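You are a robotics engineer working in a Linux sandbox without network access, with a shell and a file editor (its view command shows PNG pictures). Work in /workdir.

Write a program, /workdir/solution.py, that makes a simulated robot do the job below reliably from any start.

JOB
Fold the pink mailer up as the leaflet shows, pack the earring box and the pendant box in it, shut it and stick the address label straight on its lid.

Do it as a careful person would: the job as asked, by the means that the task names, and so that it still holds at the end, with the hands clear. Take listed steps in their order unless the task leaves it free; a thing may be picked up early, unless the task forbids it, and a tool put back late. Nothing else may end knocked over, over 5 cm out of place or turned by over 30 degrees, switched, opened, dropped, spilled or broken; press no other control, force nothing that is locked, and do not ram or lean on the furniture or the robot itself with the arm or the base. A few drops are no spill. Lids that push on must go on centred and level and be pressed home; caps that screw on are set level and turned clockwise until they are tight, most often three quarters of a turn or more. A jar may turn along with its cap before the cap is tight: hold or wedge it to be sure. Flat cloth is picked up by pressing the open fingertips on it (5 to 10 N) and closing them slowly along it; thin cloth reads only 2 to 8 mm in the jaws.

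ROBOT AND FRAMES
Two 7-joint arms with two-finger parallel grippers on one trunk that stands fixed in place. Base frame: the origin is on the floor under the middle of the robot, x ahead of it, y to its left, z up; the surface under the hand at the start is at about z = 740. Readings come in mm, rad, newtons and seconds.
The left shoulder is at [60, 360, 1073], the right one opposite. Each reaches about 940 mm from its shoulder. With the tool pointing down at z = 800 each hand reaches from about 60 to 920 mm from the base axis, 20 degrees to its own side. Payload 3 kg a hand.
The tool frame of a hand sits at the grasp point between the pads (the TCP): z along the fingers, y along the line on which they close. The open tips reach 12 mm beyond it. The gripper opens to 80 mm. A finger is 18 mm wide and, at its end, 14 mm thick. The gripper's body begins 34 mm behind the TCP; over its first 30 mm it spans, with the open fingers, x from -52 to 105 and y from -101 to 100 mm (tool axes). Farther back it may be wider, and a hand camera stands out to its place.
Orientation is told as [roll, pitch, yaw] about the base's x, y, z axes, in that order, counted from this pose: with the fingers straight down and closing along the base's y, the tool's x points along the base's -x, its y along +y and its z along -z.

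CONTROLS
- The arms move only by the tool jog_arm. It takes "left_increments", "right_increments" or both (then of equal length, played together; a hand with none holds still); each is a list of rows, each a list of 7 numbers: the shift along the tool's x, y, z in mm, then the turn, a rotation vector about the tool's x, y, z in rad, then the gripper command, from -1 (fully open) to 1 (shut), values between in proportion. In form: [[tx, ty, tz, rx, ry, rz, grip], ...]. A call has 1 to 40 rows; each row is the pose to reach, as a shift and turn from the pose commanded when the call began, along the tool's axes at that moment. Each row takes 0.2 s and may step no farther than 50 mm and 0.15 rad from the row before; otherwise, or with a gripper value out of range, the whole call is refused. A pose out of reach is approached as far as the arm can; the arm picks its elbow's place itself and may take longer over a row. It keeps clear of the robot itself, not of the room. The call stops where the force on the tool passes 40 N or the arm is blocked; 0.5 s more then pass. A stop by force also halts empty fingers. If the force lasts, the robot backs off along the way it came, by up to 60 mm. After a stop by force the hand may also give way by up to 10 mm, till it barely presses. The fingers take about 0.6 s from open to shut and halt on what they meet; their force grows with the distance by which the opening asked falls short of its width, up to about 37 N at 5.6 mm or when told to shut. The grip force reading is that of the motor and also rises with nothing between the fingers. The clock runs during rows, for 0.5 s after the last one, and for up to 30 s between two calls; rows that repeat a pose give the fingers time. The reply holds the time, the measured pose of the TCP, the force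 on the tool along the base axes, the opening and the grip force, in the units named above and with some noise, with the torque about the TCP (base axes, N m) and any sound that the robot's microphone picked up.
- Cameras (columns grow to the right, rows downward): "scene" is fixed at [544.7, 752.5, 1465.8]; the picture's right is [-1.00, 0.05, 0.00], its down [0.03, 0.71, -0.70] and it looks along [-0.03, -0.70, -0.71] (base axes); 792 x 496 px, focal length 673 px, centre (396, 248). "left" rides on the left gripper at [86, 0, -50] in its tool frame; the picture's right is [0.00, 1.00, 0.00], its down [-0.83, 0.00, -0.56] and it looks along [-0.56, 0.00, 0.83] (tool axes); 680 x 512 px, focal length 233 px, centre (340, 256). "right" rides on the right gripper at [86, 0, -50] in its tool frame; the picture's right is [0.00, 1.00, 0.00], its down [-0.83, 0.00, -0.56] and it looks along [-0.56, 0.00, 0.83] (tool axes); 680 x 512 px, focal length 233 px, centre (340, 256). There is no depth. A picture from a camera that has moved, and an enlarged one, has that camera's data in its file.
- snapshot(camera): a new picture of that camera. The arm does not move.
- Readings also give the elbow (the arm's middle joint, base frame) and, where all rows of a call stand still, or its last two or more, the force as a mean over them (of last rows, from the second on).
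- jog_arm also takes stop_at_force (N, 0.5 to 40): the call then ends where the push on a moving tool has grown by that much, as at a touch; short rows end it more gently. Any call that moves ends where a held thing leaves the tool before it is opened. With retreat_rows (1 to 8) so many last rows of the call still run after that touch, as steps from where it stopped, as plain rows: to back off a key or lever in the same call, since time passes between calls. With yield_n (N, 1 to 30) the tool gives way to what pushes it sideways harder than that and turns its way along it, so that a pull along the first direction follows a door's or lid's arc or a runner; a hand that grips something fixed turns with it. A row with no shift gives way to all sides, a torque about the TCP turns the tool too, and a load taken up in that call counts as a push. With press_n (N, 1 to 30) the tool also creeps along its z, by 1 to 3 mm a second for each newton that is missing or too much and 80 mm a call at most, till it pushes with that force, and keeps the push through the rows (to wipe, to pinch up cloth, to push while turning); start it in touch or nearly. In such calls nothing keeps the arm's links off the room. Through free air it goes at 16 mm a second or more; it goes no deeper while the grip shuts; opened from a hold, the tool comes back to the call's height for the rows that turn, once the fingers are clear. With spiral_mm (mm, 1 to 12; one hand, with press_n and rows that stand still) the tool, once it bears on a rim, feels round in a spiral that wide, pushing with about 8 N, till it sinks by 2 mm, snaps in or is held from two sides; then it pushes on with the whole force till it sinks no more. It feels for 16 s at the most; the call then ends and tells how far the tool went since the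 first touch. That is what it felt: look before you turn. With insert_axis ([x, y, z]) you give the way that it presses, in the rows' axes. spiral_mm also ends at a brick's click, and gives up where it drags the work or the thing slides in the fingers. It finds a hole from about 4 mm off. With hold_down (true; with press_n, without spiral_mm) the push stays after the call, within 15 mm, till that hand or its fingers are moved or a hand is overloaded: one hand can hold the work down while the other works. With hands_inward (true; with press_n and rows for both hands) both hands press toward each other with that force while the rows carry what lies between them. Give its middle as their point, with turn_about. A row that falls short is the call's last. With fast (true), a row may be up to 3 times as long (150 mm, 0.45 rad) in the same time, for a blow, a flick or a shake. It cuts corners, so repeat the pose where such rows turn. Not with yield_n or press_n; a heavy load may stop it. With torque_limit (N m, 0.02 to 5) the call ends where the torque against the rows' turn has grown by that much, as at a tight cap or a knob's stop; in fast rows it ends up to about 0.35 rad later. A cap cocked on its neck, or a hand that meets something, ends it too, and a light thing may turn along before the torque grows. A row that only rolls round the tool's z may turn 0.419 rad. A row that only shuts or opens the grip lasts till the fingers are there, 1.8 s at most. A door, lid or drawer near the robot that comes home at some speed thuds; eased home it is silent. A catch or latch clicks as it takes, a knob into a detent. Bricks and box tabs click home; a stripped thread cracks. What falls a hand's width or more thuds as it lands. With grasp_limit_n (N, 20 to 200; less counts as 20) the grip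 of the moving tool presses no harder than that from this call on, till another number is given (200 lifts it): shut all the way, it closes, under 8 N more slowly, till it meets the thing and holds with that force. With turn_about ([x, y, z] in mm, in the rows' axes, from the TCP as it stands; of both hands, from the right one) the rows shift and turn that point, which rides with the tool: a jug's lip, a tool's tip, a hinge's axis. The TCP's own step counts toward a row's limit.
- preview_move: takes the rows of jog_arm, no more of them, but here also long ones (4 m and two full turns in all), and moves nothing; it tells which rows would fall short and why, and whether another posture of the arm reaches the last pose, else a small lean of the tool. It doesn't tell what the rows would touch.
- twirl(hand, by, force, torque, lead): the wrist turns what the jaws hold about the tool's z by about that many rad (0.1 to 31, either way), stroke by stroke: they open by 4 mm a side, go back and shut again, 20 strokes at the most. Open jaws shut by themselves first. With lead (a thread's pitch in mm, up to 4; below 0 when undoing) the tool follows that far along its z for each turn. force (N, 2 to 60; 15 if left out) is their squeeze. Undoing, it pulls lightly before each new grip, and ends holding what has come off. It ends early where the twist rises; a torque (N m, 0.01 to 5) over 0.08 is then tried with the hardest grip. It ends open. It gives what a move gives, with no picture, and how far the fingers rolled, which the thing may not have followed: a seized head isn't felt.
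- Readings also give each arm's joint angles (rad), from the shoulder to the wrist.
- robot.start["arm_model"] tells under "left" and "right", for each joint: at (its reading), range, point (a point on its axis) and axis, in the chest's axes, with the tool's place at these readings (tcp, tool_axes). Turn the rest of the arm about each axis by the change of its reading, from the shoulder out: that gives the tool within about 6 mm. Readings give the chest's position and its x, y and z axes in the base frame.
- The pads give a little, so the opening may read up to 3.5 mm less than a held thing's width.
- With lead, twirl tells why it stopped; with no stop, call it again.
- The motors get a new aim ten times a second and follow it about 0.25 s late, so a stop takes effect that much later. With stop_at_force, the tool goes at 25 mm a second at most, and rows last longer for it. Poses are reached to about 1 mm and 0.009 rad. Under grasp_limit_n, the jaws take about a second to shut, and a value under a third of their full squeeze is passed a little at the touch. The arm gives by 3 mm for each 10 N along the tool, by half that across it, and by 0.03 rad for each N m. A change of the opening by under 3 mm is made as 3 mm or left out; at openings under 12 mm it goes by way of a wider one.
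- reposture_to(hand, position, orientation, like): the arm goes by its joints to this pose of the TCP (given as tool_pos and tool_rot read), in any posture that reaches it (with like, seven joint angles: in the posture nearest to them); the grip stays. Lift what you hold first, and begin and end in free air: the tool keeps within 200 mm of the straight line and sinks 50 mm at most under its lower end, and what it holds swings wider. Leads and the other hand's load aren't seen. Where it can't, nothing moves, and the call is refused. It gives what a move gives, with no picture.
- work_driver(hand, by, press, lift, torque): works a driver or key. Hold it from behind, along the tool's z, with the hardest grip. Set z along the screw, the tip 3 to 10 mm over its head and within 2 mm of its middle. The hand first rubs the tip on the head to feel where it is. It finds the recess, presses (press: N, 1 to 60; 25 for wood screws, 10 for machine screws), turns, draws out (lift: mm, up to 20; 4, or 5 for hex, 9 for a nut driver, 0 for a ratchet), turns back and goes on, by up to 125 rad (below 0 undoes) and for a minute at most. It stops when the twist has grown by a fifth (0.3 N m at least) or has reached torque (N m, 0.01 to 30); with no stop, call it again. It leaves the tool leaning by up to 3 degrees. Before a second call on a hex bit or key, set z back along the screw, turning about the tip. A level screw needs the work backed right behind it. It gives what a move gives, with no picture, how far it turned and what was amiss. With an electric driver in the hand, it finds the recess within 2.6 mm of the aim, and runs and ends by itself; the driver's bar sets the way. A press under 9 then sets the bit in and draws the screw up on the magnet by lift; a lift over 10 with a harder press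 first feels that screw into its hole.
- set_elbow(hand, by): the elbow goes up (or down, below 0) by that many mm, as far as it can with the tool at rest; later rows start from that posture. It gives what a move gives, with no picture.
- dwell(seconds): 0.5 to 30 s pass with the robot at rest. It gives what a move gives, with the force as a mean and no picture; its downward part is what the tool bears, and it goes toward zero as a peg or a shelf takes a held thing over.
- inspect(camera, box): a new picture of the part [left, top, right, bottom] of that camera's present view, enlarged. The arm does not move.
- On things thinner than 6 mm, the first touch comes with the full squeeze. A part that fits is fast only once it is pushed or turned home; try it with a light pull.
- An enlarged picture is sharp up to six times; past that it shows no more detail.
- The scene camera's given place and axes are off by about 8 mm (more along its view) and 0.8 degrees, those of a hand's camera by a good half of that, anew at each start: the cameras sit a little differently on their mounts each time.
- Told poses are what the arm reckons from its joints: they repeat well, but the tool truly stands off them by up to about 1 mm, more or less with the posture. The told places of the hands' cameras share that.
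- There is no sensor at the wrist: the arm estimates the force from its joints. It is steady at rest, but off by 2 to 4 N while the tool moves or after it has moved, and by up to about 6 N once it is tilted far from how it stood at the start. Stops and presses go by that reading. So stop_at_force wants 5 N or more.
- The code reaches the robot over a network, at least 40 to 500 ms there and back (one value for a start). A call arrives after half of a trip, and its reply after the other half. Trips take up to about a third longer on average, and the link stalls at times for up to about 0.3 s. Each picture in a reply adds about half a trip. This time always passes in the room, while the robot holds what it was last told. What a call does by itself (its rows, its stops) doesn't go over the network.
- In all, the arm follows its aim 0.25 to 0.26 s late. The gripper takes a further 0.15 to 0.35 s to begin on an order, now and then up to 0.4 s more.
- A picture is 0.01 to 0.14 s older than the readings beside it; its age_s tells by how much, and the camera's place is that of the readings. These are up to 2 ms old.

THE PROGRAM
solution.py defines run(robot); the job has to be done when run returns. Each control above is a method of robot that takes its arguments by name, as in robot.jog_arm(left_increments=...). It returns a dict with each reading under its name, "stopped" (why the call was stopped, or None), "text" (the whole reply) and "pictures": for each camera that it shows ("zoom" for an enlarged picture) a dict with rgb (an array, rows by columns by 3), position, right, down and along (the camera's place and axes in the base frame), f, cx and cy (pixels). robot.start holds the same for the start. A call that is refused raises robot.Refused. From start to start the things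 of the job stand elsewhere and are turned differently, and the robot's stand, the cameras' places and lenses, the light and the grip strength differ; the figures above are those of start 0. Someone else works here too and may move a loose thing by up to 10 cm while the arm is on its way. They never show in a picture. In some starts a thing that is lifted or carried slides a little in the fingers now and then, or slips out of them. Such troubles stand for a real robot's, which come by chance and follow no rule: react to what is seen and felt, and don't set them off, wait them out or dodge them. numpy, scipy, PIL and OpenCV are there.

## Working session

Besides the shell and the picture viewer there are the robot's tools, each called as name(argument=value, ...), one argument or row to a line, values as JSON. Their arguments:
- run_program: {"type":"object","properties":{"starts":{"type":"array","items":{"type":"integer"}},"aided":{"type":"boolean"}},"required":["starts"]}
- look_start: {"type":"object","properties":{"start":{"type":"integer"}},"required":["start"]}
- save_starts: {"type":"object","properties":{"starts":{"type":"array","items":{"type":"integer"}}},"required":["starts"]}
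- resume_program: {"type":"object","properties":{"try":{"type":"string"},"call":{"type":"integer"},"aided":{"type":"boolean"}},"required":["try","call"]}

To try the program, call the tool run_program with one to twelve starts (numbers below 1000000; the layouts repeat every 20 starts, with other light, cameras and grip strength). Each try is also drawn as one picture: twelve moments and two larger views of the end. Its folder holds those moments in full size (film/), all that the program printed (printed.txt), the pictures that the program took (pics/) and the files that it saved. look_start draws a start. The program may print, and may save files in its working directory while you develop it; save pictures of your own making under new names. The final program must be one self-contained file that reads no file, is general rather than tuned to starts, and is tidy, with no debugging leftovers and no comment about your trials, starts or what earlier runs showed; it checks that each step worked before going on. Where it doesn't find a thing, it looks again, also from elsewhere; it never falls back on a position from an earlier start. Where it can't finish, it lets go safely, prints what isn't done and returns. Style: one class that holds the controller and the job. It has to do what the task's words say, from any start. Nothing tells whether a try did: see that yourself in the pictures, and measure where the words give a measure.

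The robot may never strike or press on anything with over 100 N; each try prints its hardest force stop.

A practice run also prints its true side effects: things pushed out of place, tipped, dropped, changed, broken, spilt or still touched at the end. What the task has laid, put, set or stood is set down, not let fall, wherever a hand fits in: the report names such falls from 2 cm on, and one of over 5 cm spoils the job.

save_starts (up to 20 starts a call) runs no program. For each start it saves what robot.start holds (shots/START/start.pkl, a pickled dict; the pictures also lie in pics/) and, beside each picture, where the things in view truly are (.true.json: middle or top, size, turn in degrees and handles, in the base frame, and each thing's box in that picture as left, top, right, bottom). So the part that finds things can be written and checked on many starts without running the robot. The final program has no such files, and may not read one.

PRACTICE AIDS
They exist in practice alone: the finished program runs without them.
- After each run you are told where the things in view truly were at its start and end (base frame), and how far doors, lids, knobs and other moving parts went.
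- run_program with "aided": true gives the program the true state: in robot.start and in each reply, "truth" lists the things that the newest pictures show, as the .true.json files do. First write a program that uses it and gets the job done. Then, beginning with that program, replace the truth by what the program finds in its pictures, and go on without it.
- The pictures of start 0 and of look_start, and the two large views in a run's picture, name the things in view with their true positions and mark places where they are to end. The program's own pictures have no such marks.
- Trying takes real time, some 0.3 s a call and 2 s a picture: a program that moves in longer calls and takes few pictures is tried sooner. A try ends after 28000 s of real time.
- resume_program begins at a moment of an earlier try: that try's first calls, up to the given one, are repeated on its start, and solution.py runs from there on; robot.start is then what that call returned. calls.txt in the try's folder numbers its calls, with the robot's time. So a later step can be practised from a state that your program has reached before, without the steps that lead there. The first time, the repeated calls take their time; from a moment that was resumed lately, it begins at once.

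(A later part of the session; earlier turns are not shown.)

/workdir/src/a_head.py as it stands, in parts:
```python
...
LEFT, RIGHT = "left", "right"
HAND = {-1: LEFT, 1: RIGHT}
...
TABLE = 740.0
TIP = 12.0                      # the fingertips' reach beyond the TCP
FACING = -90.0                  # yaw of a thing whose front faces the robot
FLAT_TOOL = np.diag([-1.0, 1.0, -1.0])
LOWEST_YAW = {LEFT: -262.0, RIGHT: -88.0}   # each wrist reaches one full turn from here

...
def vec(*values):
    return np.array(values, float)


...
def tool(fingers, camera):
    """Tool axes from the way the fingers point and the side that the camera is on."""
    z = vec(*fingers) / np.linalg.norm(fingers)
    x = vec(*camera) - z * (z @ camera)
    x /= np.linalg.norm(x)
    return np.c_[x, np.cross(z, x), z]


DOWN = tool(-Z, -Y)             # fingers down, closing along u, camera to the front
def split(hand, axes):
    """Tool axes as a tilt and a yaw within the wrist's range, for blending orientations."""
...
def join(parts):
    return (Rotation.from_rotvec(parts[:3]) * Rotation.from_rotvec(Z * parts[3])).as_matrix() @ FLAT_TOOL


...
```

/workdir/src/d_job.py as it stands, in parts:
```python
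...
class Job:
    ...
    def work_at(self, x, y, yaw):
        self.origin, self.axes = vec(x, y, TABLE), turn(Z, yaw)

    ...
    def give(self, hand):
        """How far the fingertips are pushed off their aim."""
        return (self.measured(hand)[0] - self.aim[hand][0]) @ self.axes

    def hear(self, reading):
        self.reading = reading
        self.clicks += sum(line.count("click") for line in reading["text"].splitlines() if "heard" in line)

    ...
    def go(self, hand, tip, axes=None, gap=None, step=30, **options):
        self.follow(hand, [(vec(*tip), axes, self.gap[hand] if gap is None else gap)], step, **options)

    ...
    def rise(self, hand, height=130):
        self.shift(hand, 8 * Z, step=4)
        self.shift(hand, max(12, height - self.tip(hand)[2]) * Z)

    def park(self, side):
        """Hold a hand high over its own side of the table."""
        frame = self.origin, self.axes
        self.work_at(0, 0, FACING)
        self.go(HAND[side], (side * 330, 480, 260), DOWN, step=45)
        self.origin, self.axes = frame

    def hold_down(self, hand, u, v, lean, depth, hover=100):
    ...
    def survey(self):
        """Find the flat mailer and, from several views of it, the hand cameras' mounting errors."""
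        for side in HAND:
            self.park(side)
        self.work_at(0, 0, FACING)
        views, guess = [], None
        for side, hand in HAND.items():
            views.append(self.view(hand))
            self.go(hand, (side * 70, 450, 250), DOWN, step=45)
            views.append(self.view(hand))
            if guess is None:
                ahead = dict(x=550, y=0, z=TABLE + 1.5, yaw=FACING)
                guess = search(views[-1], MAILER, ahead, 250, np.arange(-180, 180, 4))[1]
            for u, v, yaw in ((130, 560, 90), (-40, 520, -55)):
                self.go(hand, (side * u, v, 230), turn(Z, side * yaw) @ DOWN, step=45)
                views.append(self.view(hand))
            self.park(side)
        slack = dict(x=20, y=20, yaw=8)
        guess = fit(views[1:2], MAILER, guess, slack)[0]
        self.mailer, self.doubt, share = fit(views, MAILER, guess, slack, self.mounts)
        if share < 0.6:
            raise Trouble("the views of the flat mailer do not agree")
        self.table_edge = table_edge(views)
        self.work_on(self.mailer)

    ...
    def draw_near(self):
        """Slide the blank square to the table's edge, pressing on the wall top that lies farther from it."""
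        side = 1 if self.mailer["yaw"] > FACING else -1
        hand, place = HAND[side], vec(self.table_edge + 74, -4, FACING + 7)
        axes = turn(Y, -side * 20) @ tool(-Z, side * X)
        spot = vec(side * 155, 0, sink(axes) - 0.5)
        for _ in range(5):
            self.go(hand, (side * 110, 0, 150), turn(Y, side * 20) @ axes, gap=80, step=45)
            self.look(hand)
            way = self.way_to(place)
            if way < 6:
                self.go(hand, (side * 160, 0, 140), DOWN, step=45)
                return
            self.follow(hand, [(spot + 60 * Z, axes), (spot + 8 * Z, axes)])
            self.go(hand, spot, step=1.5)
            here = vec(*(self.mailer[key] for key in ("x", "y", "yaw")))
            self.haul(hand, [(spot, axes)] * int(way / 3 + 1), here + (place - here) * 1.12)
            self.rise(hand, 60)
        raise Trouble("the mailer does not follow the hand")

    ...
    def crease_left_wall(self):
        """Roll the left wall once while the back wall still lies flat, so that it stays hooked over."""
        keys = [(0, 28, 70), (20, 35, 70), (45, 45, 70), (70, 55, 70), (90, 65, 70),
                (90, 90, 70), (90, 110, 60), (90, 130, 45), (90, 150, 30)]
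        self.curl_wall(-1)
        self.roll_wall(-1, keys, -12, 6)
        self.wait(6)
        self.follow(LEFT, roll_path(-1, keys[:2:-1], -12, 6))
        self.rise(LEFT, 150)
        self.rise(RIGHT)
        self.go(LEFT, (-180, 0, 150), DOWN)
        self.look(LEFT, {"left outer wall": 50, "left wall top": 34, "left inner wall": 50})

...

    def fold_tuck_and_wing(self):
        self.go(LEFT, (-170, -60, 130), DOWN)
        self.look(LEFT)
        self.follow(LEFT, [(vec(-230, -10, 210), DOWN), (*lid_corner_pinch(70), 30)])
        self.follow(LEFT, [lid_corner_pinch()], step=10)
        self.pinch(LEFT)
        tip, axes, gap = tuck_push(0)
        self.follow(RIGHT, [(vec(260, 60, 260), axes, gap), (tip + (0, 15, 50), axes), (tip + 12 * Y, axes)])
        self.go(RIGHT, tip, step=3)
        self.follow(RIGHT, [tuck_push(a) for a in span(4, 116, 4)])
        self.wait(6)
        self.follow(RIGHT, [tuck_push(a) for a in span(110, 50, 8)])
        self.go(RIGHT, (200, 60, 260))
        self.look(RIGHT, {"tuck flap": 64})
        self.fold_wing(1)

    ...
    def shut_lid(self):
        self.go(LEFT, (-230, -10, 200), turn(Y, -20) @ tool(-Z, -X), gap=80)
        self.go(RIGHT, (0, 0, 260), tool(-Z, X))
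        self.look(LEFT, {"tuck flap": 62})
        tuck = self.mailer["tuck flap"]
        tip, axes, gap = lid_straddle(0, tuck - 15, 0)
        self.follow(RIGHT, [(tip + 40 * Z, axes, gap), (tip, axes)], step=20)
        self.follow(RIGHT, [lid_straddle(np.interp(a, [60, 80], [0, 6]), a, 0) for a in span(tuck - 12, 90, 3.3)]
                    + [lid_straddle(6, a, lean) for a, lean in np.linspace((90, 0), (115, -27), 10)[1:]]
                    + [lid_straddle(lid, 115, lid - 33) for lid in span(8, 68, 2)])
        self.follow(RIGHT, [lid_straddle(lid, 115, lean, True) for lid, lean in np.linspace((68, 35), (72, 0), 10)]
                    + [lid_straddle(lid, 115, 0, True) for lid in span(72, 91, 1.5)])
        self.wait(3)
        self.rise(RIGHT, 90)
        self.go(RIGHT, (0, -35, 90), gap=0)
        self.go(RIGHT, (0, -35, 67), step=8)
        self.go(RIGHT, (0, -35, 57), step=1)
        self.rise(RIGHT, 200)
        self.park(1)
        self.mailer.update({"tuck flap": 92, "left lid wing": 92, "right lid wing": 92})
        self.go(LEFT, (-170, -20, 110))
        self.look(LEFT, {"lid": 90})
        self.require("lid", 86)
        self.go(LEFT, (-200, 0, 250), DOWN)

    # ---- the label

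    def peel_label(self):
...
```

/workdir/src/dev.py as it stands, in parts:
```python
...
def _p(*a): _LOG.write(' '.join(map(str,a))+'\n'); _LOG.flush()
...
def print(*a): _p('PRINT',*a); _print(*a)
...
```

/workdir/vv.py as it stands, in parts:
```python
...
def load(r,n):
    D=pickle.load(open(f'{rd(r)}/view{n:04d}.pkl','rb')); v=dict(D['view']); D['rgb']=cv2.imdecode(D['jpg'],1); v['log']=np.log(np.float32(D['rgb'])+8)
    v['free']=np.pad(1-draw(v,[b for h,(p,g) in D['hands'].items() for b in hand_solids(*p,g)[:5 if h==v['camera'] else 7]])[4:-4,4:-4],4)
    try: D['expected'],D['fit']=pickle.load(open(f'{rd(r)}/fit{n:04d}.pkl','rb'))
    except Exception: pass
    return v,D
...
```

View /workdir/runs/076_start2/pics/000_scene.png

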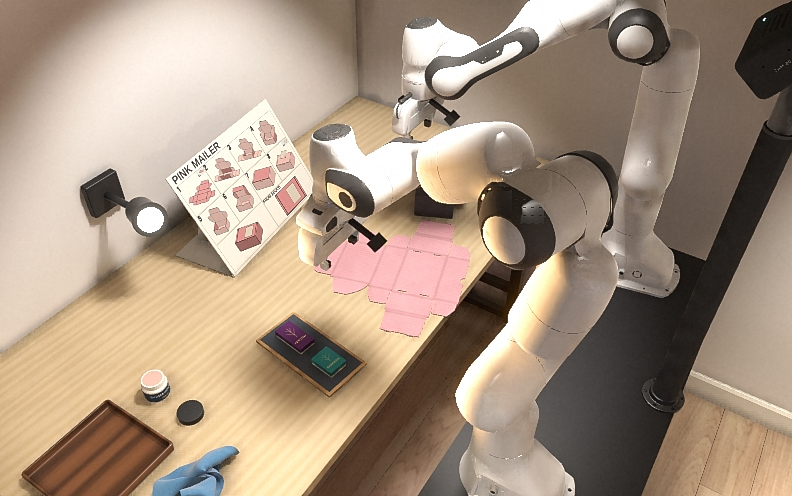

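```bash
cd /workdir; cat dry.py | head -90; python3 - <<'E'
import pickle,numpy as np
np.set_printoptions(precision=2,suppress=True,linewidth=200)
s=pickle.load(open('shots/17/start.pkl','rb'))
for h in('left','right'):
    m=s['arm_model'][h]
    for k in m: print(h,k,np.array(m[k]).round(2).tolist())
E
```

```text
import pickle,glob,sys,types
import kin
exec(''.join(open(f).read() for f in sorted(glob.glob('src/[a-d]_*.py'))))
np.set_printoptions(suppress=True,precision=1,linewidth=200)
LAY=pickle.load(open('tmp/layouts.pkl','rb'))
def hbox(g):
    g=g/2; return dict(body=(-21,21,-101,101,46,117),black=(-52,-20,-18,18,56,94),cam=(78,114,-14,14,62,98),brk=(20,80,-14,14,72,110),wrist=(-48,48,-48,48,124,260),f1=(-9,9,g,g+14,0,20),f2=(-9,9,-g-14,-g,0,20),k1=(-10,10,g,g+26,28,46),k2=(-10,10,-g-26,-g,28,46))
from functools import lru_cache
@lru_cache(None)
def hpts(g):
    P=[];N=[]
    for n,b in hbox(g).items():
        ax=[np.linspace(b[2*i],b[2*i+1],int((b[2*i+1]-b[2*i])/12)+2) for i in range(3)]; q=np.stack(np.meshgrid(*ax,indexing='ij'),-1); m=np.zeros(q.shape[:3],bool); m[[0,-1]]=m[:,[0,-1]]=m[:,:,[0,-1]]=True; q=q[m]
        if n=='wrist': q[:,:2]*=(50/np.maximum(50,np.hypot(q[:,0],q[:,1])))[:,None]
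        P.append(q*[1,1,-1]); N+=[n]*len(q)
    return np.vstack(P),N
def bsdf(q,b):
    d=np.abs(q-vec(b[0]+b[1],b[2]+b[3],b[4]+b[5])/2)-vec(b[1]-b[0],b[3]-b[2],b[5]-b[4])/2
    if b[4]==124: d=np.c_[np.hypot(q[:,0],q[:,1])-50,d[:,2]]
    return np.linalg.norm(np.maximum(d,0),axis=1)+np.minimum(d.max(1),0)
class Dry(Job):
    def __init__(s,n):
        s.L=LAY[n]; s.aim={h:(vec(480,330*(1 if h==LEFT else -1),1000),FLAT_TOOL) for h in(LEFT,RIGHT)}; s.gap={LEFT:80,RIGHT:80}; s.clicks=0; s.rec=[]; s.table_edge=350; s.doubt={}
        m=s.L['pink mailer']; s.mailer=dict(x=m[0],y=m[1],z=741.5,yaw=m[3]); s.work_on(s.mailer); s.robot=types.SimpleNamespace(Refused=KeyError); s.reading={'left_finger_gap':46}
        s.hook(n)
    def hook(s,n): pass
    def survey(s): pass
    def wait(s,t): pass
    def view(s,h): pass
    def give(s,h): return vec(2*np.sign(s.tip(h)[0]),-1,0)
    def look(s,h,e=None,**k): s.mailer.update(e or {}); s.work_on(s.mailer)
    def find(s,h,thing,*a): m=s.L[thing['name'].replace('label','address label')]; return dict(x=m[0],y=m[1],z=m[2],yaw=m[3])
    def haul(s,h,poses,place):
        a=vec(*(s.mailer[k] for k in('x','y','yaw'))); Job.haul(s,h,poses,place)
        if s.stage==1: s.mailer.update(zip(('x','y','yaw'),a+(place-a)/1.12)); s.work_on(s.mailer)
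    def follow(s,h,poses,step=30,**k):
        tip,axes=s.aim[h]; import inspect
        where=[f'{f.function}:{f.lineno}' for f in inspect.stack(0)[1:5] if f.function not in('go','shift','grip','rise','<module>','dry')][0]
        for t,a,*g in poses:
            s.gap[h]=g[0] if g else s.gap[h]; t=s.origin+s.axes@t; a=axes if a is None else s.axes@a; b,c=split(h,axes),split(h,a); n=int(max(np.linalg.norm(t-tip)/15,np.linalg.norm(c-b)/.15))+1
            for k in np.arange(1,n+1)/n: s.aim[h]=(tip+(t-tip)*k,join(b+(c-b)*k)); s.rec.append((s.stage,where,h,dict(s.aim),dict(s.gap),dict(s.mailer)))
            tip,axes=t,a
        s.clicks+=1
def dry(n,cls=Dry):
    j=cls(n)
    for j.stage,(name,f,*a) in enumerate(j.steps()): f(*a)
    return j
def obstacles(j,stage):
    L=j.L; O=[('feeder',L['label feeder'],(-60,60,-65,59,0,75)),('board',L['order board'],(-60,60,-120,120,0,11))]
    if stage<17: O+=[('label',L['address label'],(-30,30,-40,40,73,76))]
    if stage<12: O+=[('pendant',L['pendant box'],(-22,22,-43,43,0,29))]
    if stage<13: O+=[('earring',L['earring box'],(-24,24,-31,31,0,29))]
    return O
def static(j,lim=15):
    out={}
    for i,(stage,where,h,aim,gap,m) in enumerate(j.rec):
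        P,N=hpts(round(gap[h])); W=P@aim[h][1].T+aim[h][0]; C=np.vstack(solids(MAILER,m)) if i%3==0 else None
        for n,p,b in obstacles(j,stage):
            f=lambda W:bsdf((W-vec(p[0],p[1],740))@turn(Z,p[3]),b)
            d=f(W); k=(stage,n)
            if not(stage in(12,13) and n=='board' or stage==17 and n=='feeder' and 0) and d.min()<out.get(k,(lim,))[0]: out[k]=(d.min(),where,N[d.argmin()])
            if C is not None and stage<12:
                d=f(C).min(); k=(stage,n+'-card')
                if d<out.get(k,(5,))[0]: out[k]=(d,where,'')
    return ' '.join(f'{k[0]}:{k[1]}/{v[2]}={v[0]:.0f}@{v[1].split(":")[1]}' for k,v in out.items())
def hands(j,lim=15):
    out={}
    for stage,where,h,aim,gap,m in j.rec:
        o=LEFT if h==RIGHT else RIGHT
        if np.linalg.norm(aim[h][0]-aim[o][0])>400: continue
        P,N=hpts(round(gap[h])); q=((P@aim[h][1].T+aim[h][0]-aim[o][0])@aim[o][1])*[1,1,-1]
        for n,b in hbox(gap[o]).items():
            d=bsdf(q,b)
            if d.min()<out.get((stage,where),(lim,))[0]: out[stage,where]=(d.min(),N[d.argmin()],n)
    return ' '.join(f'{k[0]}:{k[1]}:{v[1]}-{v[2]}={v[0]:.0f}' for k,v in out.items())
def margins(j,lim=.15):
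    q={h:kin.V(*kin.AM[h]['at']) for h in(LEFT,RIGHT)}; out={}
    for stage,where,h,aim,gap,m in j.rec:
        t,a=aim[h]; q[h],e,mg=kin.ik(h,t-12*a[:,2],a,q[h],10); v=mg.min() if e<.01 else -e
        if v<out.get((stage,where),(lim,))[0]: out[stage,where]=(v,h[0],mg.argmin()+1)
    return ' '.join(f'{k[0]}:{k[1]}:{v[1]}q{v[2]}={v[0]:.2f}' for k,v in out.items())
def links(h,q):
    x,Q,A,P=kin.fk(h,q); z=Q[:,2]; top=P[6]-z*((P[6]-P[5])@z)
    f=lambda a,b:a+(b-a)*np.linspace(0,1,8)[:,None]
    ax=A[4]*np.sign(A[4]@(P[4]-P[3]))
    return dict(fore=f(P[4]-ax*384,P[4]),j7=f(top,top+z*107))
def arms(qs):
    a,b=links(LEFT,qs[LEFT]),links(RIGHT,qs[RIGHT])
    return {f'{i}-{k}':np.linalg.norm(a[i][:,None]-b[k][None],axis=2).min() for i in a for k in b}
def guard(j,lim=185):
left at [0.01, -0.12, 0.0, 2.32, 0.0, 0.94, 0.01]
left range [[-2.86, 2.86], [-1.73, 1.73], [-2.86, 2.86], [0.1, 3.04], [-2.86, 2.86], [-0.58, 3.12], [-3.65, 2.08]]
left point [[60.0, 360.0, 0.0], [60.0, 360.0, 0.0], [21.7, 360.4, 313.7], [103.6, 359.2, 323.7], [462.3, 354.0, 163.7], [462.3, 354.0, 163.7], [550.4, 352.7, 56.8]]
left axis [[0.0, 0.0, -1.0], [0.01, 1.0, 0.0], [0.12, -0.0, -0.99], [0.01, 1.0, 0.0], [-0.81, 0.01, 0.59], [0.01, 1.0, -0.0], [-0.0, 0.0, 1.0]]Traceback (most recent call last):
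  File "<stdin>", line 6, in <module>
numpy._core._exceptions._UFuncOutputCastingError: Cannot cast ufunc 'multiply' output from dtype('float64') to dtype('bool') with casting rule 'same_kind'
```

```bash
cd /workdir; cat > gd.py <<'E'
import pickle,numpy as np,kin,sys
np.set_printoptions(precision=2,suppress=True,linewidth=200)
def links(h,q):
    x,Q,A,P=kin.fk(h,q); z=Q[:,2]; top=P[6]-z*((P[6]-P[5])@z)
    f=lambda a,b:a+(b-a)*np.linspace(0,1,12)[:,None]
    ax=A[4]*np.sign(A[4]@(P[4]-P[3]))
    return dict(fore=f(P[4]-ax*384,P[4]),j7=f(top,top+z*107))
def arms(qs):
    a,b=links('left',qs['left']),links('right',qs['right'])
    return {f'{i}-{k}':np.linalg.norm(a[i][:,None]-b[k][None],axis=2).min() for i in a for k in b}
def swivel(h,q):
    x,Q,A,P=kin.fk(h,q); S=P[0]; W=P[4]; E=P[3]; u=(W-S)/np.linalg.norm(W-S); e=(E-S)-u*((E-S)@u); up=np.array([0,0,1.])-u*u[2]; up/=np.linalg.norm(up); sd=np.cross(up,u)
    return np.degrees(np.arctan2(e@sd,e@up))*(1 if h=='left' else -1)   # + outward
def report(r,lim=205):
    T=pickle.load(open(f'runs/{r}/track.pkl','rb')); q={}; out={}
    for i,x in enumerate(T):
        q[x[1]]=np.array(x[7])
        if len(q)==2:
            d=arms(q); k=min(d,key=d.get)
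            if d[k]<out.get(x[0],(1e9,))[0]: out[x[0]]=(d[k],k,swivel('left',q['left']),swivel('right',q['right']))
    print(r,' | '.join(f'{s}:{v[0]:.0f} {v[1]} L{v[2]:.0f} R{v[3]:.0f}' for s,v in out.items() if v[0]<lim))
if __name__=='__main__':
    for r in sys.argv[1:]: report(r,999)
E
python3 gd.py 062_start0 064_start0 072_start0 074_start0 075_start0 076_start{1,2,3,4}
```

```text
062_start0 2:167 j7-j7 L-3 R1 | 3:197 fore-j7 L-7 R12 | 4:164 j7-j7 L-3 R8
064_start0 4:149 j7-j7 L-3 R6 | 5:211 j7-fore L9 R9 | 6:147 j7-j7 L4 R5 | 7:197 j7-j7 L4 R5 | 8:224 j7-j7 L-11 R23
072_start0 8:221 j7-j7 L-10 R23 | 9:183 j7-j7 L-8 R-0 | 10:161 j7-j7 L-8 R1 | 11:309 j7-j7 L-2 R1 | 12:239 j7-j7 L-6 R1 | 13:277 fore-j7 L-10 R1 | 14:222 j7-j7 L-16 R-6 | 15:188 j7-j7 L-12 R2 | 16:280 j7-j7 L6 R5 | 17:133 fore-j7 L-12 R12
074_start0 
075_start0 14:216 j7-j7 L-14 R-6 | 15:183 j7-j7 L-11 R3 | 16:270 j7-j7 L5 R7 | 17:137 fore-fore L-9 R14 | 18:350 j7-j7 L-7 R4
076_start1 0:293 j7-j7 L3 R1 | 1:429 j7-j7 L3 R-9 | 2:181 j7-fore L-1 R-9
076_start2 0:292 j7-j7 L3 R0 | 1:428 j7-j7 L3 R-4 | 2:177 j7-fore L0 R-4
076_start3 0:291 j7-j7 L3 R1 | 1:427 j7-j7 L3 R-4 | 2:174 j7-j7 L19 R-3
076_start4 0:294 j7-j7 L3 R2 | 1:433 j7-j7 L3 R-5 | 2:177 j7-fore L-0 R-3
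```

```bash
cd /workdir; cat > /tmp/x.py <<'E'
def _q(s,tag):
    o=s.reading
    _p(tag,'t=%.1f'%o['time_s'],*[f"{h} {np.round(o[h+'_joint angles'],2).tolist()} E{vec(*o[h+'_elbow'])} e{s.give(h)}" for h in (LEFT,RIGHT)])
def exp(s):
    s.go(LEFT, (-130, -70, 120), tool(-Z, -X), gap=0, step=45)
    s.go(RIGHT, (85, 26, 130), DOWN, step=45); _q(s,'start')
    for h in (LEFT,RIGHT):
        for by in (-15,-15,60,-30):
            s.hear(s.robot.set_elbow(hand=h,by=by)); _q(s,f'{h} {by}'); _p(s.reading['text'][:200].replace('\n','|'))
    for h,sg in ((LEFT,-1),(RIGHT,1)):
        for q3 in (0.0,0.6,1.0):
            o=s.reading; q=vec(*o[h+'_joint angles']); like=q+(sg*q3-q[2])*vec(-1,0,1,0,0,0,0)
            try: s.hear(s.robot.reposture_to(hand=h,position=o[h+'_tool_pos'],orientation=o[h+'_tool_rot'],like=like.tolist())); _q(s,f'rep {h} {q3}')
            except s.robot.Refused as e: _p('REF',e)
    for k in range(2):
        s.go(LEFT,(-200,0,200),DOWN); s.go(RIGHT,(200,0,200),DOWN); _q(s,'away')
        s.go(LEFT, (-130, -70, 120), tool(-Z, -X), gap=0, step=45)
        s.go(RIGHT, (85, 26, 130), DOWN, step=45); _q(s,'back')
E
./mk2 x 76_1 2
```

```text
resume 076_start1 call 38
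```

resume_program(
  try="076_start1",
  call=38,
  aided=true,
)

```text
start 1: the program ran to its end; ended at 130 s after 25 calls; force stops 0; side effects: none; picture: runs/077_start1/film.png
truly, at the start (base frame, mm): pink mailer middle [489.0, -33.0, 741.0], turned -53.0 degrees; earring box middle [480.0, 288.0, 760.0], turned -89.0 degrees; pink mailer inside top [492.0, -31.0, 743.0], turned -53.0 degrees; pendant box middle [590.0, 290.0, 760.0], turned -89.0 degrees; address label middle [519.0, -320.0, 815.0], turned -108.0 degrees; pink mailer right front ear middle [484.0, -166.0, 741.0], turned to -0.0 degrees (shut 90.0, open 0.0); pink mailer right outer wall middle [557.0, -125.0, 741.0], turned to -0.0 degrees (shut 90.0, open 0.0); pink mailer right wall top middle [577.0, -152.0, 741.0], turned to 0.0 degrees (shut 90.0, open 0.0); pink mailer right inner wall middle [597.0, -179.0, 741.0], turned to 0.0 degrees (shut 90.0, open 0.0); label feeder middle [560.0, -333.0, 777.0], turned -108.0 degrees; pink mailer front wall middle [421.0, -84.0, 741.0], turned to 0.0 degrees (shut 90.0, open 0.0); pink mailer right back ear middle [617.0, -67.0, 741.0], turned to 0.0 degrees (shut 90.0, open 0.0); order board middle [540.0, 289.0, 745.0], turned -89.0 degrees; pink mailer back wall middle [556.0, 17.0, 741.0], turned to -0.0 degrees (shut 90.0, open 0.0); pink mailer left front ear middle [360.0, 0.0, 741.0], turned to -0.0 degrees (shut 90.0, open 0.0); pink mailer right lid wing middle [679.0, -9.0, 741.0], turned to 0.0 degrees (shut 90.0, open 0.0)
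truly, at the end (base frame, mm): pink mailer middle [428.0, -1.0, 742.0], turned -82.0 degrees; earring box middle [480.0, 288.0, 760.0], turned -89.0 degrees; pink mailer inside top [431.0, -1.0, 743.0], turned -82.0 degrees; pendant box middle [590.0, 290.0, 760.0], turned -89.0 degrees; address label middle [519.0, -320.0, 815.0], turned -108.0 degrees; pink mailer left front ear middle [331.0, 90.0, 742.0], turned to 0.0 degrees (shut 90.0, open 0.0); pink mailer right outer wall middle [443.0, -114.0, 742.0], turned to -0.0 degrees (shut 90.0, open 0.0); pink mailer left outer wall middle [412.0, 112.0, 742.0], turned to 0.0 degrees (shut 90.0, open 0.0); pink mailer left wall top middle [407.0, 145.0, 741.0], turned to 0.0 degrees (shut 90.0, open 0.0); pink mailer right back ear middle [524.0, -92.0, 742.0], turned to 0.0 degrees (shut 90.0, open 0.0); pink mailer right wall top middle [448.0, -148.0, 741.0], turned to 0.0 degrees (shut 90.0, open 0.0); pink mailer left inner wall middle [402.0, 178.0, 742.0], turned to 0.0 degrees (shut 90.0, open 0.0); pink mailer right inner wall middle [453.0, -180.0, 742.0], turned to 0.0 degrees (shut 90.0, open 0.0); pink mailer back wall middle [511.0, 11.0, 742.0], turned to -0.0 degrees (shut 90.0, open 0.0); pink mailer right front ear middle [360.0, -115.0, 742.0], turned to 0.0 degrees (shut 90.0, open 0.0); pink mailer front wall middle [344.0, -13.0, 742.0], turned to 0.0 degrees (shut 90.0, open 0.0)
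truly, parts that move: pink mailer right front ear turns from 90 (shut) to 0 (open) degrees: -0 at the start, -0 to -0 on the way, 0 at the end; pink mailer right outer wall turns from 90 (shut) to 0 (open) degrees: -0 at the start, -0 to -0 on the way, -0 at the end; pink mailer right wall top turns from 90 (shut) to 0 (open) degrees: 0 at the start, 0 to 0 on the way, 0 at the end; pink mailer right inner wall turns from 90 (shut) to 0 (open) degrees: 0 at the start, 0 to 0 on the way, 0 at the end; pink mailer front wall turns from 90 (shut) to 0 (open) degrees: 0 at the start, 0 to 0 on the way, 0 at the end; pink mailer right back ear turns from 90 (shut) to 0 (open) degrees: 0 at the start, 0 to 0 on the way, 0 at the end; pink mailer back wall turns from 90 (shut) to 0 (open) degrees: -0 at the start, -0 to -0 on the way, -0 at the end; pink mailer left front ear turns from 90 (shut) to 0 (open) degrees: -0 at the start, -0 to -0 on the way, 0 at the end
```

```bash
cd /workdir; grep -v '^ m#' runs/077_start1/log.txt | sed 's/  */ /g'| cut -c1-330
```

```text
start t=78.9 left [0.7, -0.1, 0.01, 2.82, 0.01, 0.42, -0.72] E[ 98.2 327. 1395.8] e[ 0.5 -0.4 0.4] right [1.08, 0.18, -0.47, 2.42, 0.15, 0.56, 0.35] E[ 154. -262. 1369.9] e[ 0. 1. -0.4]
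left -15 t=81.5 left [-0.42, -0.25, 1.24, 2.8, 0.53, 0.48, -1.09] E[ 44. 267.8 1385.9] e[ 0.2 -0.4 0.3] right [1.08, 0.18, -0.47, 2.42, 0.15, 0.56, 0.35] E[ 154.1 -263. 1371.1] e[ 0.1 0.5 -0.1]
time_s: 81.5|left_tool_pos: [340.8, 117.4, 872.3]|left_tool_rot: [-0.002, -0.002, -1.429]|left_force: [-1.4, 1.2, -1.5]|left_moment: [-0.1, -0.09, -0.08]|left_finger_gap: 0.0|left_finger_force: 22.4|l
left -15 t=82.9 left [-0.54, -0.37, 1.4, 2.77, 0.74, 0.56, -1.24] E[ 15. 239. 1373.2] e[ 0.5 -0.4 0.6] right [1.08, 0.18, -0.47, 2.42, 0.15, 0.56, 0.35] E[ 154. -263.1 1370. ] e[ 0.2 0.2 -0.1]
time_s: 82.9|left_tool_pos: [340.8, 117.1, 872.6]|left_tool_rot: [0.0, -0.002, -1.431]|left_force: [0.9, -0.5, -0.4]|left_moment: [0.02, 0.11, -0.09]|left_finger_gap: 0.0|left_finger_force: 22.6|left_
left 60 t=84.3 left [-0.39, -0.23, 1.2, 2.8, 0.49, 0.48, -1.06] E[ 48.1 271.9 1387. ] e[-0.1 0.1 0.5] right [1.08, 0.18, -0.47, 2.42, 0.15, 0.56, 0.35] E[ 154. -263.1 1370. ] e[ 0. 0.5 -0.2]
time_s: 84.3|left_tool_pos: [341.2, 117.7, 872.5]|left_tool_rot: [0.0, -0.002, -1.429]|left_force: [0.0, 2.0, -2.6]|left_moment: [-0.11, -0.06, 0.0]|left_finger_gap: 0.0|left_finger_force: 22.5|left_j
left -30 t=85.9 left [-0.58, -0.46, 1.46, 2.76, 0.86, 0.62, -1.32] E[ -4.8 219.8 1361. ] e[ 0.2 -0.3 0.5] right [1.08, 0.18, -0.47, 2.42, 0.15, 0.56, 0.35] E[ 154.1 -262.9 1371.1] e[ 0.2 0.3 -0.1]
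time_s: 85.9|left_tool_pos: [340.9, 117.4, 872.5]|left_tool_rot: [-0.002, -0.002, -1.431]|left_force: [1.3, 1.3, -0.6]|left_moment: [-0.14, 0.18, 0.02]|left_finger_gap: 0.0|left_finger_force: 22.8|lef
right -15 t=87.7 left [-0.58, -0.46, 1.46, 2.76, 0.86, 0.62, -1.32] E[ -4.8 219.8 1361. ] e[ 0.1 -0.4 0.6] right [1.64, 0.31, -1.0, 2.4, 0.47, 0.61, 0.13] E[ 119.9 -215.9 1359.9] e[-0.1 0.3 0. ]
time_s: 87.7|left_tool_pos: [340.8, 117.5, 872.6]|left_tool_rot: [0.0, -0.002, -1.431]|left_force: [-0.9, 0.8, 1.9]|left_moment: [-0.19, -0.05, 0.05]|left_finger_gap: 0.0|left_finger_force: 22.9|left_
right -15 t=89.1 left [-0.58, -0.46, 1.46, 2.76, 0.86, 0.62, -1.32] E[ -4.8 219.8 1361. ] e[ 0.1 -0.4 0.5] right [1.8, 0.44, -1.16, 2.39, 0.66, 0.68, -0.01] E[ 96.1 -184. 1345.8] e[-0.1 0.4 0. ]
time_s: 89.1|left_tool_pos: [340.8, 117.5, 872.5]|left_tool_rot: [0.0, -0.002, -1.431]|left_force: [0.9, -0.9, -1.1]|left_moment: [0.07, 0.06, -0.08]|left_finger_gap: 0.0|left_finger_force: 22.6|left_
right 60 t=91.1 left [-0.58, -0.46, 1.46, 2.76, 0.86, 0.62, -1.32] E[ -4.8 219.8 1361. ] e[ 0.4 -0.2 0.5] right [1.17, 0.19, -0.56, 2.42, 0.19, 0.56, 0.32] E[ 149.9 -258.1 1370.1] e[ 0.7 0.6 -0.5]
time_s: 91.1|left_tool_pos: [341.0, 117.2, 872.5]|left_tool_rot: [0.0, -0.002, -1.431]|left_force: [0.6, -0.9, -1.0]|left_moment: [0.06, 0.02, -0.08]|left_finger_gap: 0.0|left_finger_force: 22.8|left_
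right -30 t=93.0 left [-0.58, -0.46, 1.46, 2.76, 0.86, 0.62, -1.32] E[ -4.8 219.8 1361. ] e[ 0.1 -0.4 0.6] right [1.8, 0.44, -1.16, 2.39, 0.66, 0.68, -0.01] E[ 96. -184. 1346.] e[-0. 0.2 -0.2]
time_s: 93.0|left_tool_pos: [340.8, 117.5, 872.6]|left_tool_rot: [0.0, -0.002, -1.431]|left_force: [0.5, 0.0, -1.1]|left_moment: [-0.06, 0.03, -0.04]|left_finger_gap: 0.0|left_finger_force: 23.0|left_
rep left 0.0 t=95.5 left [0.18, -0.12, 0.56, 2.82, 0.15, 0.42, -0.83] E[ 84.1 310.9 1395.1] e[-0.2 -0.5 -0.2] right [1.8, 0.44, -1.16, 2.39, 0.66, 0.68, -0.01] E[ 96. -184. 1346.] e[ 0.3 0.2 -0.4]
rep left 0.6 t=98.3 left [1.16, -0.11, -0.48, 2.82, -0.13, 0.42, -0.62] E[ 108.8 341.1 1395. ] e[-0.2 -0.9 0.2] right [1.8, 0.44, -1.16, 2.39, 0.66, 0.68, -0.01] E[ 96. -184. 1346.] e[ 0.3 0.1 -0.4]
rep left 1.0 t=99.9 left [1.53, -0.15, -0.88, 2.82, -0.29, 0.43, -0.52] E[ 123.9 357.9 1392.9] e[ 0.3 -1. 0.3] right [1.8, 0.44, -1.16, 2.39, 0.66, 0.68, -0.01] E[ 96. -184. 1346.] e[ 0.4 0. -0.4]
rep right 0.0 t=102.0 left [1.52, -0.15, -0.88, 2.82, -0.29, 0.43, -0.52] E[ 123.9 357.9 1392.9] e[ 0.2 -0.9 0.3] right [1.14, 0.19, -0.53, 2.42, 0.17, 0.56, 0.34] E[ 151.2 -259.1 1370. ] e[ 0.4 0.7 -0.8]
rep right 0.6 t=104.5 left [1.52, -0.15, -0.88, 2.82, -0.29, 0.43, -0.52] E[ 123.9 357.9 1392.9] e[ 0.1 -0.9 0.3] right [0.3, 0.17, 0.29, 2.43, -0.1, 0.55, 0.53] E[ 178.1 -299. 1371. ] e[ 0.5 0.7 -0.7]
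rep right 1.0 t=106.5 left [1.52, -0.15, -0.88, 2.82, -0.29, 0.43, -0.52] E[ 123.9 357.9 1392.9] e[ 0.1 -0.8 0.3] right [-0.22, 0.24, 0.79, 2.42, -0.32, 0.58, 0.69] E[ 199.9 -331.1 1366.9] e[ 0.2 1. -0.7]
away t=113.7 left [1.03, -0.39, -0.63, 2.75, -0.33, 0.73, 0.83] E[ 73.1 433.9 1391. ] e[-0.2 0.6 -0.6] right [-0.34, -0.22, 0.74, 2.61, 0.23, 0.71, 0.07] E[ 68. -304. 1395.] e[ 0.4 0.1 -0.7]
back t=118.7 left [1.5, -0.14, -0.84, 2.81, -0.26, 0.43, -0.54] E[ 122.1 354.1 1393.9] e[ 0.9 1. -0.3] right [-0.23, 0.24, 0.8, 2.42, -0.33, 0.58, 0.69] E[ 201. -332. 1365.9] e[ 0.5 0.4 -0.9]
away t=124.8 left [1.02, -0.38, -0.62, 2.75, -0.33, 0.73, 0.82] E[ 72.1 432.9 1391.1] e[ 0.4 0.6 -0.2] right [-0.4, -0.24, 0.8, 2.61, 0.26, 0.71, 0.05] E[ 66.1 -297.9 1394. ] e[ 1.2 0.3 -0.7]
back t=129.7 left [1.53, -0.14, -0.88, 2.82, -0.28, 0.43, -0.52] E[ 124. 356. 1393.] e[ 0.1 0.8 -0.3] right [-0.29, 0.26, 0.86, 2.41, -0.36, 0.58, 0.72] E[ 204.8 -338. 1364.9] e[ 0.2 1. -1. ]
mounts {'left': array([-4.2, 7.7, 10.7, 0.3, 0.6, 0.4]), 'right': array([ 2.2, -0.4, 4.5, -0.4, 0.6, -0. ])} t=130
```

```bash
cd /workdir; cat > /tmp/k.py <<'E'
import pickle,numpy as np,kin,gd,glob
exec(open('src/a_head.py').read())
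np.set_printoptions(precision=2,suppress=True,linewidth=200)
def path(h,a,poses):
    tip,axes=a; out=[]
    for t,R,*g in poses:
        R=axes if R is None else R; b,c=split(h,axes),split(h,R); n=int(max(np.linalg.norm(t-tip)/20,np.linalg.norm(c-b)/.1))+1
        out+=[(tip+(t-tip)*k,join(b+(c-b)*k)) for k in np.arange(1,n+1)/n]; tip,axes=t,R
    return out
for r in ['076_start1','064_start0']:
    T=pickle.load(open(f'runs/{r}/track.pkl','rb')); q={}
    for x in T[:70]:
        h=x[1]
        if h in q:
            p=q[h]
            for t,R in path(h,x[2],x[3]): p,e,m=kin.ik(h,t-12*R[:,2],R,p,3,0)
            d=np.array(x[7])-p
            if np.abs(d).max()>.06: print(r,x[0],h,np.array(x[7]),d)
        q[h]=np.array(x[7])
E
./k
```

```text
076_start1 2 right [ 1.06  0.18 -0.45  2.42  0.14  0.56  0.36] [ 0.06  0.01 -0.06 -0.    0.02  0.   -0.01]
076_start1 2 left [ 1.07  0.38 -0.21  2.68 -0.72  0.04  0.17] [ 0.05 -0.   -0.03  0.01  0.09 -0.01 -0.07]
076_start1 2 left [ 0.86  0.26 -0.04  2.69 -0.59  0.16 -0.03] [ 0.15 -0.13 -0.01  0.15 -0.07  0.01  0.21]
064_start0 5 left [ 0.95  0.23 -0.21  2.78 -0.09  0.09 -0.37] [ 0.06  0.   -0.04  0.    0.09 -0.01 -0.06]
```

```bash
cd /workdir; cat > ps.py <<'E'
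import pickle,numpy as np,kin,gd,glob
exec(open('src/a_head.py').read())
np.set_printoptions(precision=2,suppress=True,linewidth=200)
def path(h,a,poses):
    tip,axes=a; out=[]
    for t,R,*g in poses:
        R=axes if R is None else R; b,c=split(h,axes),split(h,R); n=int(max(np.linalg.norm(t-tip)/20,np.linalg.norm(c-b)/.12))+1
        out+=[(tip+(t-tip)*k,join(b+(c-b)*k)) for k in np.arange(1,n+1)/n]; tip,axes=t,R
    return out
def tracks(spec):
    T=[]
    for r,st in spec: T+=[x for x in pickle.load(open(f'runs/{r}/track.pkl','rb')) if x[0] in st]
    return T
PARK={'left':(vec(480,330,1000),FLAT_TOOL),'right':(vec(480,-330,1000),FLAT_TOOL)}
def parkq(h,sw):
    t,R=PARK[h]; best=None
    for q3 in np.linspace(-1.5,1.5,61):
        q=vec(*kin.AM[h]['at']); q[0]-=q3; q[2]+=q3
        q,e,m=kin.ik(h,t-12*R[:,2],R,q,20,0); d=abs(gd.swivel(h,q)-sw)
        if best is None or d<best[0]: best=d,q
    return best[1]
def sim(T,q,aim=None,actual=False):
    q=dict(q); aim=dict(aim or PARK); out={}
    for x in T:
        h=x[1]; o=out.setdefault(x[0],{})
        for t,R in path(h,aim[h],x[3])[::1]:
            q[h],e,m=kin.ik(h,t-12*R[:,2],R,q[h],2,0); aim[h]=t,R
            d=gd.arms(q); d['m'+h[0]]=m.min()*100
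            for k in d: o[k]=min(o.get(k,1e9),d[k])
        if actual: q[h]=np.array(x[7])
    return out
def show(out):
    print('  '.join(f"{s}:{o['j7-fore']:.0f}/{o['fore-j7']:.0f}/{o['fore-fore']:.0f}/{o['j7-j7']:.0f} m{o.get('ml',99):.0f},{o.get('mr',99):.0f}" for s,o in out.items()))
E
cat > /tmp/k.py <<'E'
from ps import *
T=tracks([('062_start0',(2,3)),('064_start0',(4,5,6,7)),('072_start0',range(8,14)),('075_start0',range(14,19))])
f=lambda h:[x for x in T if x[1]==h][0]
q0={h:np.array(f(h)[7]) for h in PARK}; a0={h:(f(h)[3][-1][0],f(h)[3][-1][1]) for h in PARK}
print('actual'); show(sim(T,q0,a0,True))
for sw in (-4,0,4,8):
    q={h:parkq(h,sw) for h in PARK}; print(sw,q,[gd.swivel(h,q[h]) for h in q]); show(sim(T,q))
E
time ./k
```

```text
actual
2:179/267/266/167 m22,60  3:208/197/282/207 m35,25  4:203/218/243/150 m52,46  5:210/314/290/231 m23,59  6:220/210/262/147 m36,60  7:234/291/321/197 m8,60  8:294/282/311/223 m29,13  9:270/254/340/183 m32,0  10:231/254/296/162 m99,27  11:280/269/309/194 m33,17  12:327/237/318/230 m35,99  13:367/272/338/272 m35,99  14:321/255/295/215 m36,20  15:312/193/260/183 m63,52  16:328/296/354/269 m48,47  17:203/181/133/171 m65,42  18:404/386/419/349 m48,99
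-4 {'left': array([-0.15, -0.31,  0.22,  2.56,  0.09,  0.89,  0.  ]), 'right': array([-0.15, -0.31,  0.22,  2.56,  0.09,  0.89,  0.  ])} [np.float64(-4.21982306910619), np.float64(-4.194688547292978)]
2:204/259/292/168 m21,45  3:216/230/305/207 m35,25  4:216/232/283/150 m52,46  5:228/299/299/232 m23,60  6:228/223/295/146 m36,61  7:252/287/342/197 m8,61  8:324/294/364/224 m30,8  9:268/263/348/183 m36,0  10:248/258/314/162 m99,27  11:289/271/325/194 m37,19  12:314/245/309/230 m35,99  13:352/282/336/272 m35,99  14:331/254/318/214 m36,22  15:315/195/288/183 m63,45  16:303/294/327/269 m48,24  17:219/181/173/171 m65,27  18:434/389/456/349 m48,99
0 {'left': array([ 0.08, -0.3 , -0.01,  2.56, -0.  ,  0.88,  0.08]), 'right': array([ 0.05, -0.3 ,  0.02,  2.56,  0.01,  0.88,  0.07])} [np.float64(0.24165781487532442), np.float64(-0.38088161979154106)]
2:194/263/283/168 m21,45  3:212/219/300/207 m35,25  4:212/227/270/150 m52,46  5:223/305/297/232 m23,60  6:226/219/285/146 m36,60  7:247/289/337/197 m8,60  8:317/288/346/224 m30,11  9:269/258/344/183 m33,0  10:246/256/309/162 m99,27  11:287/270/320/194 m34,18  12:316/239/303/230 m35,99  13:354/274/322/272 m35,99  14:329/254/308/214 m36,21  15:313/194/263/183 m63,50  16:352/298/374/269 m48,51  17:194/180/120/171 m65,50  18:441/383/459/349 m48,99
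4 {'left': array([ 0.27, -0.31, -0.2 ,  2.56, -0.08,  0.88,  0.13]), 'right': array([ 0.3 , -0.31, -0.23,  2.56, -0.09,  0.89,  0.14])} [np.float64(3.803999410547656), np.float64(4.364966748161127)]
2:181/266/269/168 m21,45  3:208/208/293/207 m35,25  4:206/222/253/150 m52,46  5:213/311/291/232 m23,59  6:221/215/271/146 m36,60  7:237/291/327/197 m8,60  8:300/284/320/224 m29,13  9:269/254/340/183 m32,0  10:242/254/302/162 m99,27  11:285/268/313/194 m33,17  12:321/234/301/230 m35,99  13:359/265/315/272 m36,99  14:326/254/297/214 m36,20  15:312/192/254/183 m63,51  16:342/303/370/269 m47,48  17:197/179/113/171 m63,40  18:391/380/398/349 m49,99
8 {'left': array([ 0.46, -0.33, -0.39,  2.56, -0.16,  0.89,  0.19]), 'right': array([ 0.5 , -0.33, -0.43,  2.56, -0.17,  0.89,  0.21])} [np.float64(7.581943638665719), np.float64(8.491251114225651)]
2:170/268/257/168 m21,45  3:205/192/279/207 m35,25  4:199/214/232/150 m52,46  5:200/318/283/232 m23,59  6:215/207/252/146 m36,60  7:226/292/314/197 m8,60  8:278/281/291/224 m29,13  9:270/251/337/183 m31,0  10:232/252/293/162 m99,27  11:282/267/306/194 m32,17  12:326/230/302/230 m35,99  13:365/258/316/272 m36,99  14:321/295/356/214 m36,20  15:311/227/321/183 m17,52  16:329/331/390/269 m45,47  17:203/179/118/171 m63,41  18:402/380/410/349 m49,99
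real	0m11.336s
user	0m11.501s
sys	0m0.035s
```

```bash
cd /workdir; sed -i "s/d\['m'+h\[0\]\]=m.min()\*100/d['m'+h[0]]=round(m.min()*100)+(m.argmin()+1)\/10/; s/m{o.get('ml',99):.0f},{o.get('mr',99):.0f}/m{o.get('ml',99):.1f},{o.get('mr',99):.1f}/" ps.py; cat > /tmp/k.py <<'E'
from ps import *
T=tracks([('062_start0',(2,3)),('064_start0',(4,5,6,7)),('072_start0',range(8,14)),('075_start0',range(14,19))])
for sw in (-4,-8,-12):
    q={h:parkq(h,sw) for h in PARK}; print(sw,q['left']); show(sim(T,q))
E
./k; grep -E "^ m#.* q.:(0\.[01]|-)" runs/072_start0/log.txt runs/064_start0/log.txt runs/075_start0/log.txt | cut -c1-170
```

```text
-4 [-0.15 -0.31  0.22  2.56  0.09  0.89  0.  ]
2:204/259/292/168 m21.4,45.4  3:216/230/305/207 m35.4,25.4  4:216/232/283/150 m52.4,46.4  5:228/299/299/232 m23.4,60.4  6:228/223/295/146 m36.4,61.4  7:252/287/342/197 m8.4,61.4  8:324/294/364/224 m30.4,8.6  9:268/263/348/183 m36.4,0.7  10:248/258/314/162 m99.0,27.4  11:289/271/325/194 m37.4,19.4  12:314/245/309/230 m35.4,99.0  13:352/282/336/272 m35.4,99.0  14:331/254/318/214 m36.4,22.4  15:315/195/288/183 m63.4,45.6  16:303/294/327/269 m48.4,24.3  17:219/181/173/171 m65.4,27.3  18:434/389/456/349 m48.4,99.0
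-8 [-0.34 -0.33  0.41  2.56  0.17  0.89 -0.06]
2:213/256/299/168 m22.4,45.4  3:222/237/310/207 m35.4,25.4  4:219/235/292/150 m52.4,46.4  5:231/296/300/232 m23.4,60.4  6:230/225/300/146 m37.4,61.4  7:256/276/311/197 m0.3,61.4  8:329/320/382/224 m33.4,6.6  9:268/269/352/183 m27.7,0.7  10:249/251/333/162 m99.0,27.4  11:290/274/357/194 m45.4,19.4  12:313/270/335/230 m35.4,99.0  13:350/310/368/272 m35.4,99.0  14:331/256/328/214 m36.4,22.4  15:310/200/297/183 m62.4,44.6  16:301/286/315/269 m48.4,30.3  17:224/193/201/171 m64.4,40.3  18:439/411/486/349 m48.4,99.0
-12 [-0.52 -0.36  0.59  2.56  0.25  0.91 -0.12]
2:219/254/303/168 m22.4,45.4  3:228/243/316/207 m34.4,25.4  4:220/237/298/150 m52.4,46.4  5:233/293/299/232 m23.4,60.4  6:230/227/304/146 m37.4,61.4  7:258/287/348/197 m0.3,61.4  8:331/293/372/224 m30.4,4.6  9:268/262/347/183 m35.4,0.7  10:250/258/316/162 m99.0,27.4  11:290/271/327/194 m36.4,19.4  12:312/244/305/230 m35.4,99.0  13:349/281/331/272 m35.4,99.0  14:332/254/319/214 m36.4,22.4  15:307/195/288/183 m63.4,44.6  16:300/295/322/269 m48.4,33.3  17:227/181/184/171 m65.4,46.3  18:441/388/464/349 m48.4,99.0
runs/072_start0/log.txt: m#177 lock_left_wall:943 r[103.4  28.4  40.5] e[-0.2 -1.   0.6] F[1 0 3] g2.2 oF[-1  1  1] q6:0.13 
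runs/072_start0/log.txt: m#200 lock_left_wall:955 r[102.8  32.3  40.5] e[1.1 0.  0.6] F[1 0 2] g30.2 oF[-1 -2  0] q6:0.13 
runs/072_start0/log.txt: m#201 lock_left_wall:956 r[128.1   0.9  87.8] e[1.4 0.1 0.3] F[0 0 0] g30.2 oF[-1 -1  0] q6:0.14 
runs/072_start0/log.txt: m#214 refold_back_ear:979 r[178.3  24.1  39.5] e[1.  0.7 0.6] F[ 0 -1  2] g79.5 oF[-1 -3 11] q7:0.02 
runs/072_start0/log.txt: m#215 refold_back_ear:980 r[158.3  24.1  39.5] e[0.4 0.6 0.7] F[0 0 1] g79.5 oF[-1  0  6] q7:0.06 
runs/072_start0/log.txt: m#216 refold_back_ear:981 r[101.4  21.3  39.5] e[0.9 0.4 0.8] F[1 1 0] g79.5 oF[-2 -1  8] q7:0.15 
runs/072_start0/log.txt: m#218 refold_back_ear:983 r[154.3  23.   39.5] e[1.  0.4 0.6] F[-1 -1  2] g79.5 oF[-2  0  8] q7:0.07 
runs/072_start0/log.txt: m#266 set_square:998 r[280. -40. 200.] e[-0.7  0.1 -0.2] F[-1  0  1] g26.3 oF[-1  0  2] q4:0.17 
runs/064_start0/log.txt: m#177 lock_left_wall:919 r[103.4  28.4  40.5] e[-0.4 -0.6  0.1] F[0 1 2] g2.2 oF[-2 -1  1] q6:0.13 
```

```bash
cd /workdir; python3 - <<'E'
p='src/d_job.py'; s=open(p).read()
s=s.replace('''        """Hold a hand high over its own side of the table."""
        frame = self.origin, self.axes
        self.work_at(0, 0, FACING)
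        self.go(HAND[side], (side * 330, 480, 260), DOWN, step=45)
        self.origin, self.axes = frame
''','''        """Hold a hand high over its own side of the table, in a posture that keeps the forearms apart."""
        hand, spot = HAND[side], vec(480, -side * 330, TABLE + 260)
        self.go(hand, (spot - self.origin) @ self.axes, self.axes.T @ FLAT_TOOL, step=45)
        if np.abs(self.reading[f"{hand}_joint angles"] - POSTURE).max() > 0.06:
            self.hear(self.robot.reposture_to(hand=hand, position=(spot + TIP * Z).tolist(), orientation=[0, 0, 0],
                                              like=POSTURE.tolist()))
''')
s=s.replace('''                self.go(hand, (side * 160, 0, 140), DOWN, step=45)
                return
''','''                self.park(side)
                return
''')
s=s.replace('''        self.rise(LEFT, 150)
        self.rise(RIGHT)
        self.go(LEFT, (-180, 0, 150), DOWN)
''','''        self.rise(LEFT, 135)
        self.rise(RIGHT)
        self.go(LEFT, (-170, 15, 140), DOWN)
''')
s=s.replace('''    def fold_tuck_and_wing(self):
        self.go(LEFT, (-170, -60, 130), DOWN)
''','''    def fold_tuck_and_wing(self):
        for side in HAND:
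            self.park(side)
        self.go(LEFT, (-170, -60, 130), DOWN)
''')
s=s.replace('''        self.go(LEFT, (-200, 0, 250), DOWN)

''','''        self.go(LEFT, (-200, 0, 250), DOWN)
        self.park(-1)

''')
open(p,'w').write(s)
p='src/a_head.py'; s=open(p).read()
s=s.replace('''LOWEST_YAW =''','''POSTURE = np.array([-0.1, -0.31, 0.17, 2.56, 0.07, 0.89, 0.0])     # joint angles of a parked arm
LOWEST_YAW =''')
open(p,'w').write(s)
E
./mk2
```

```text
(no output)
```

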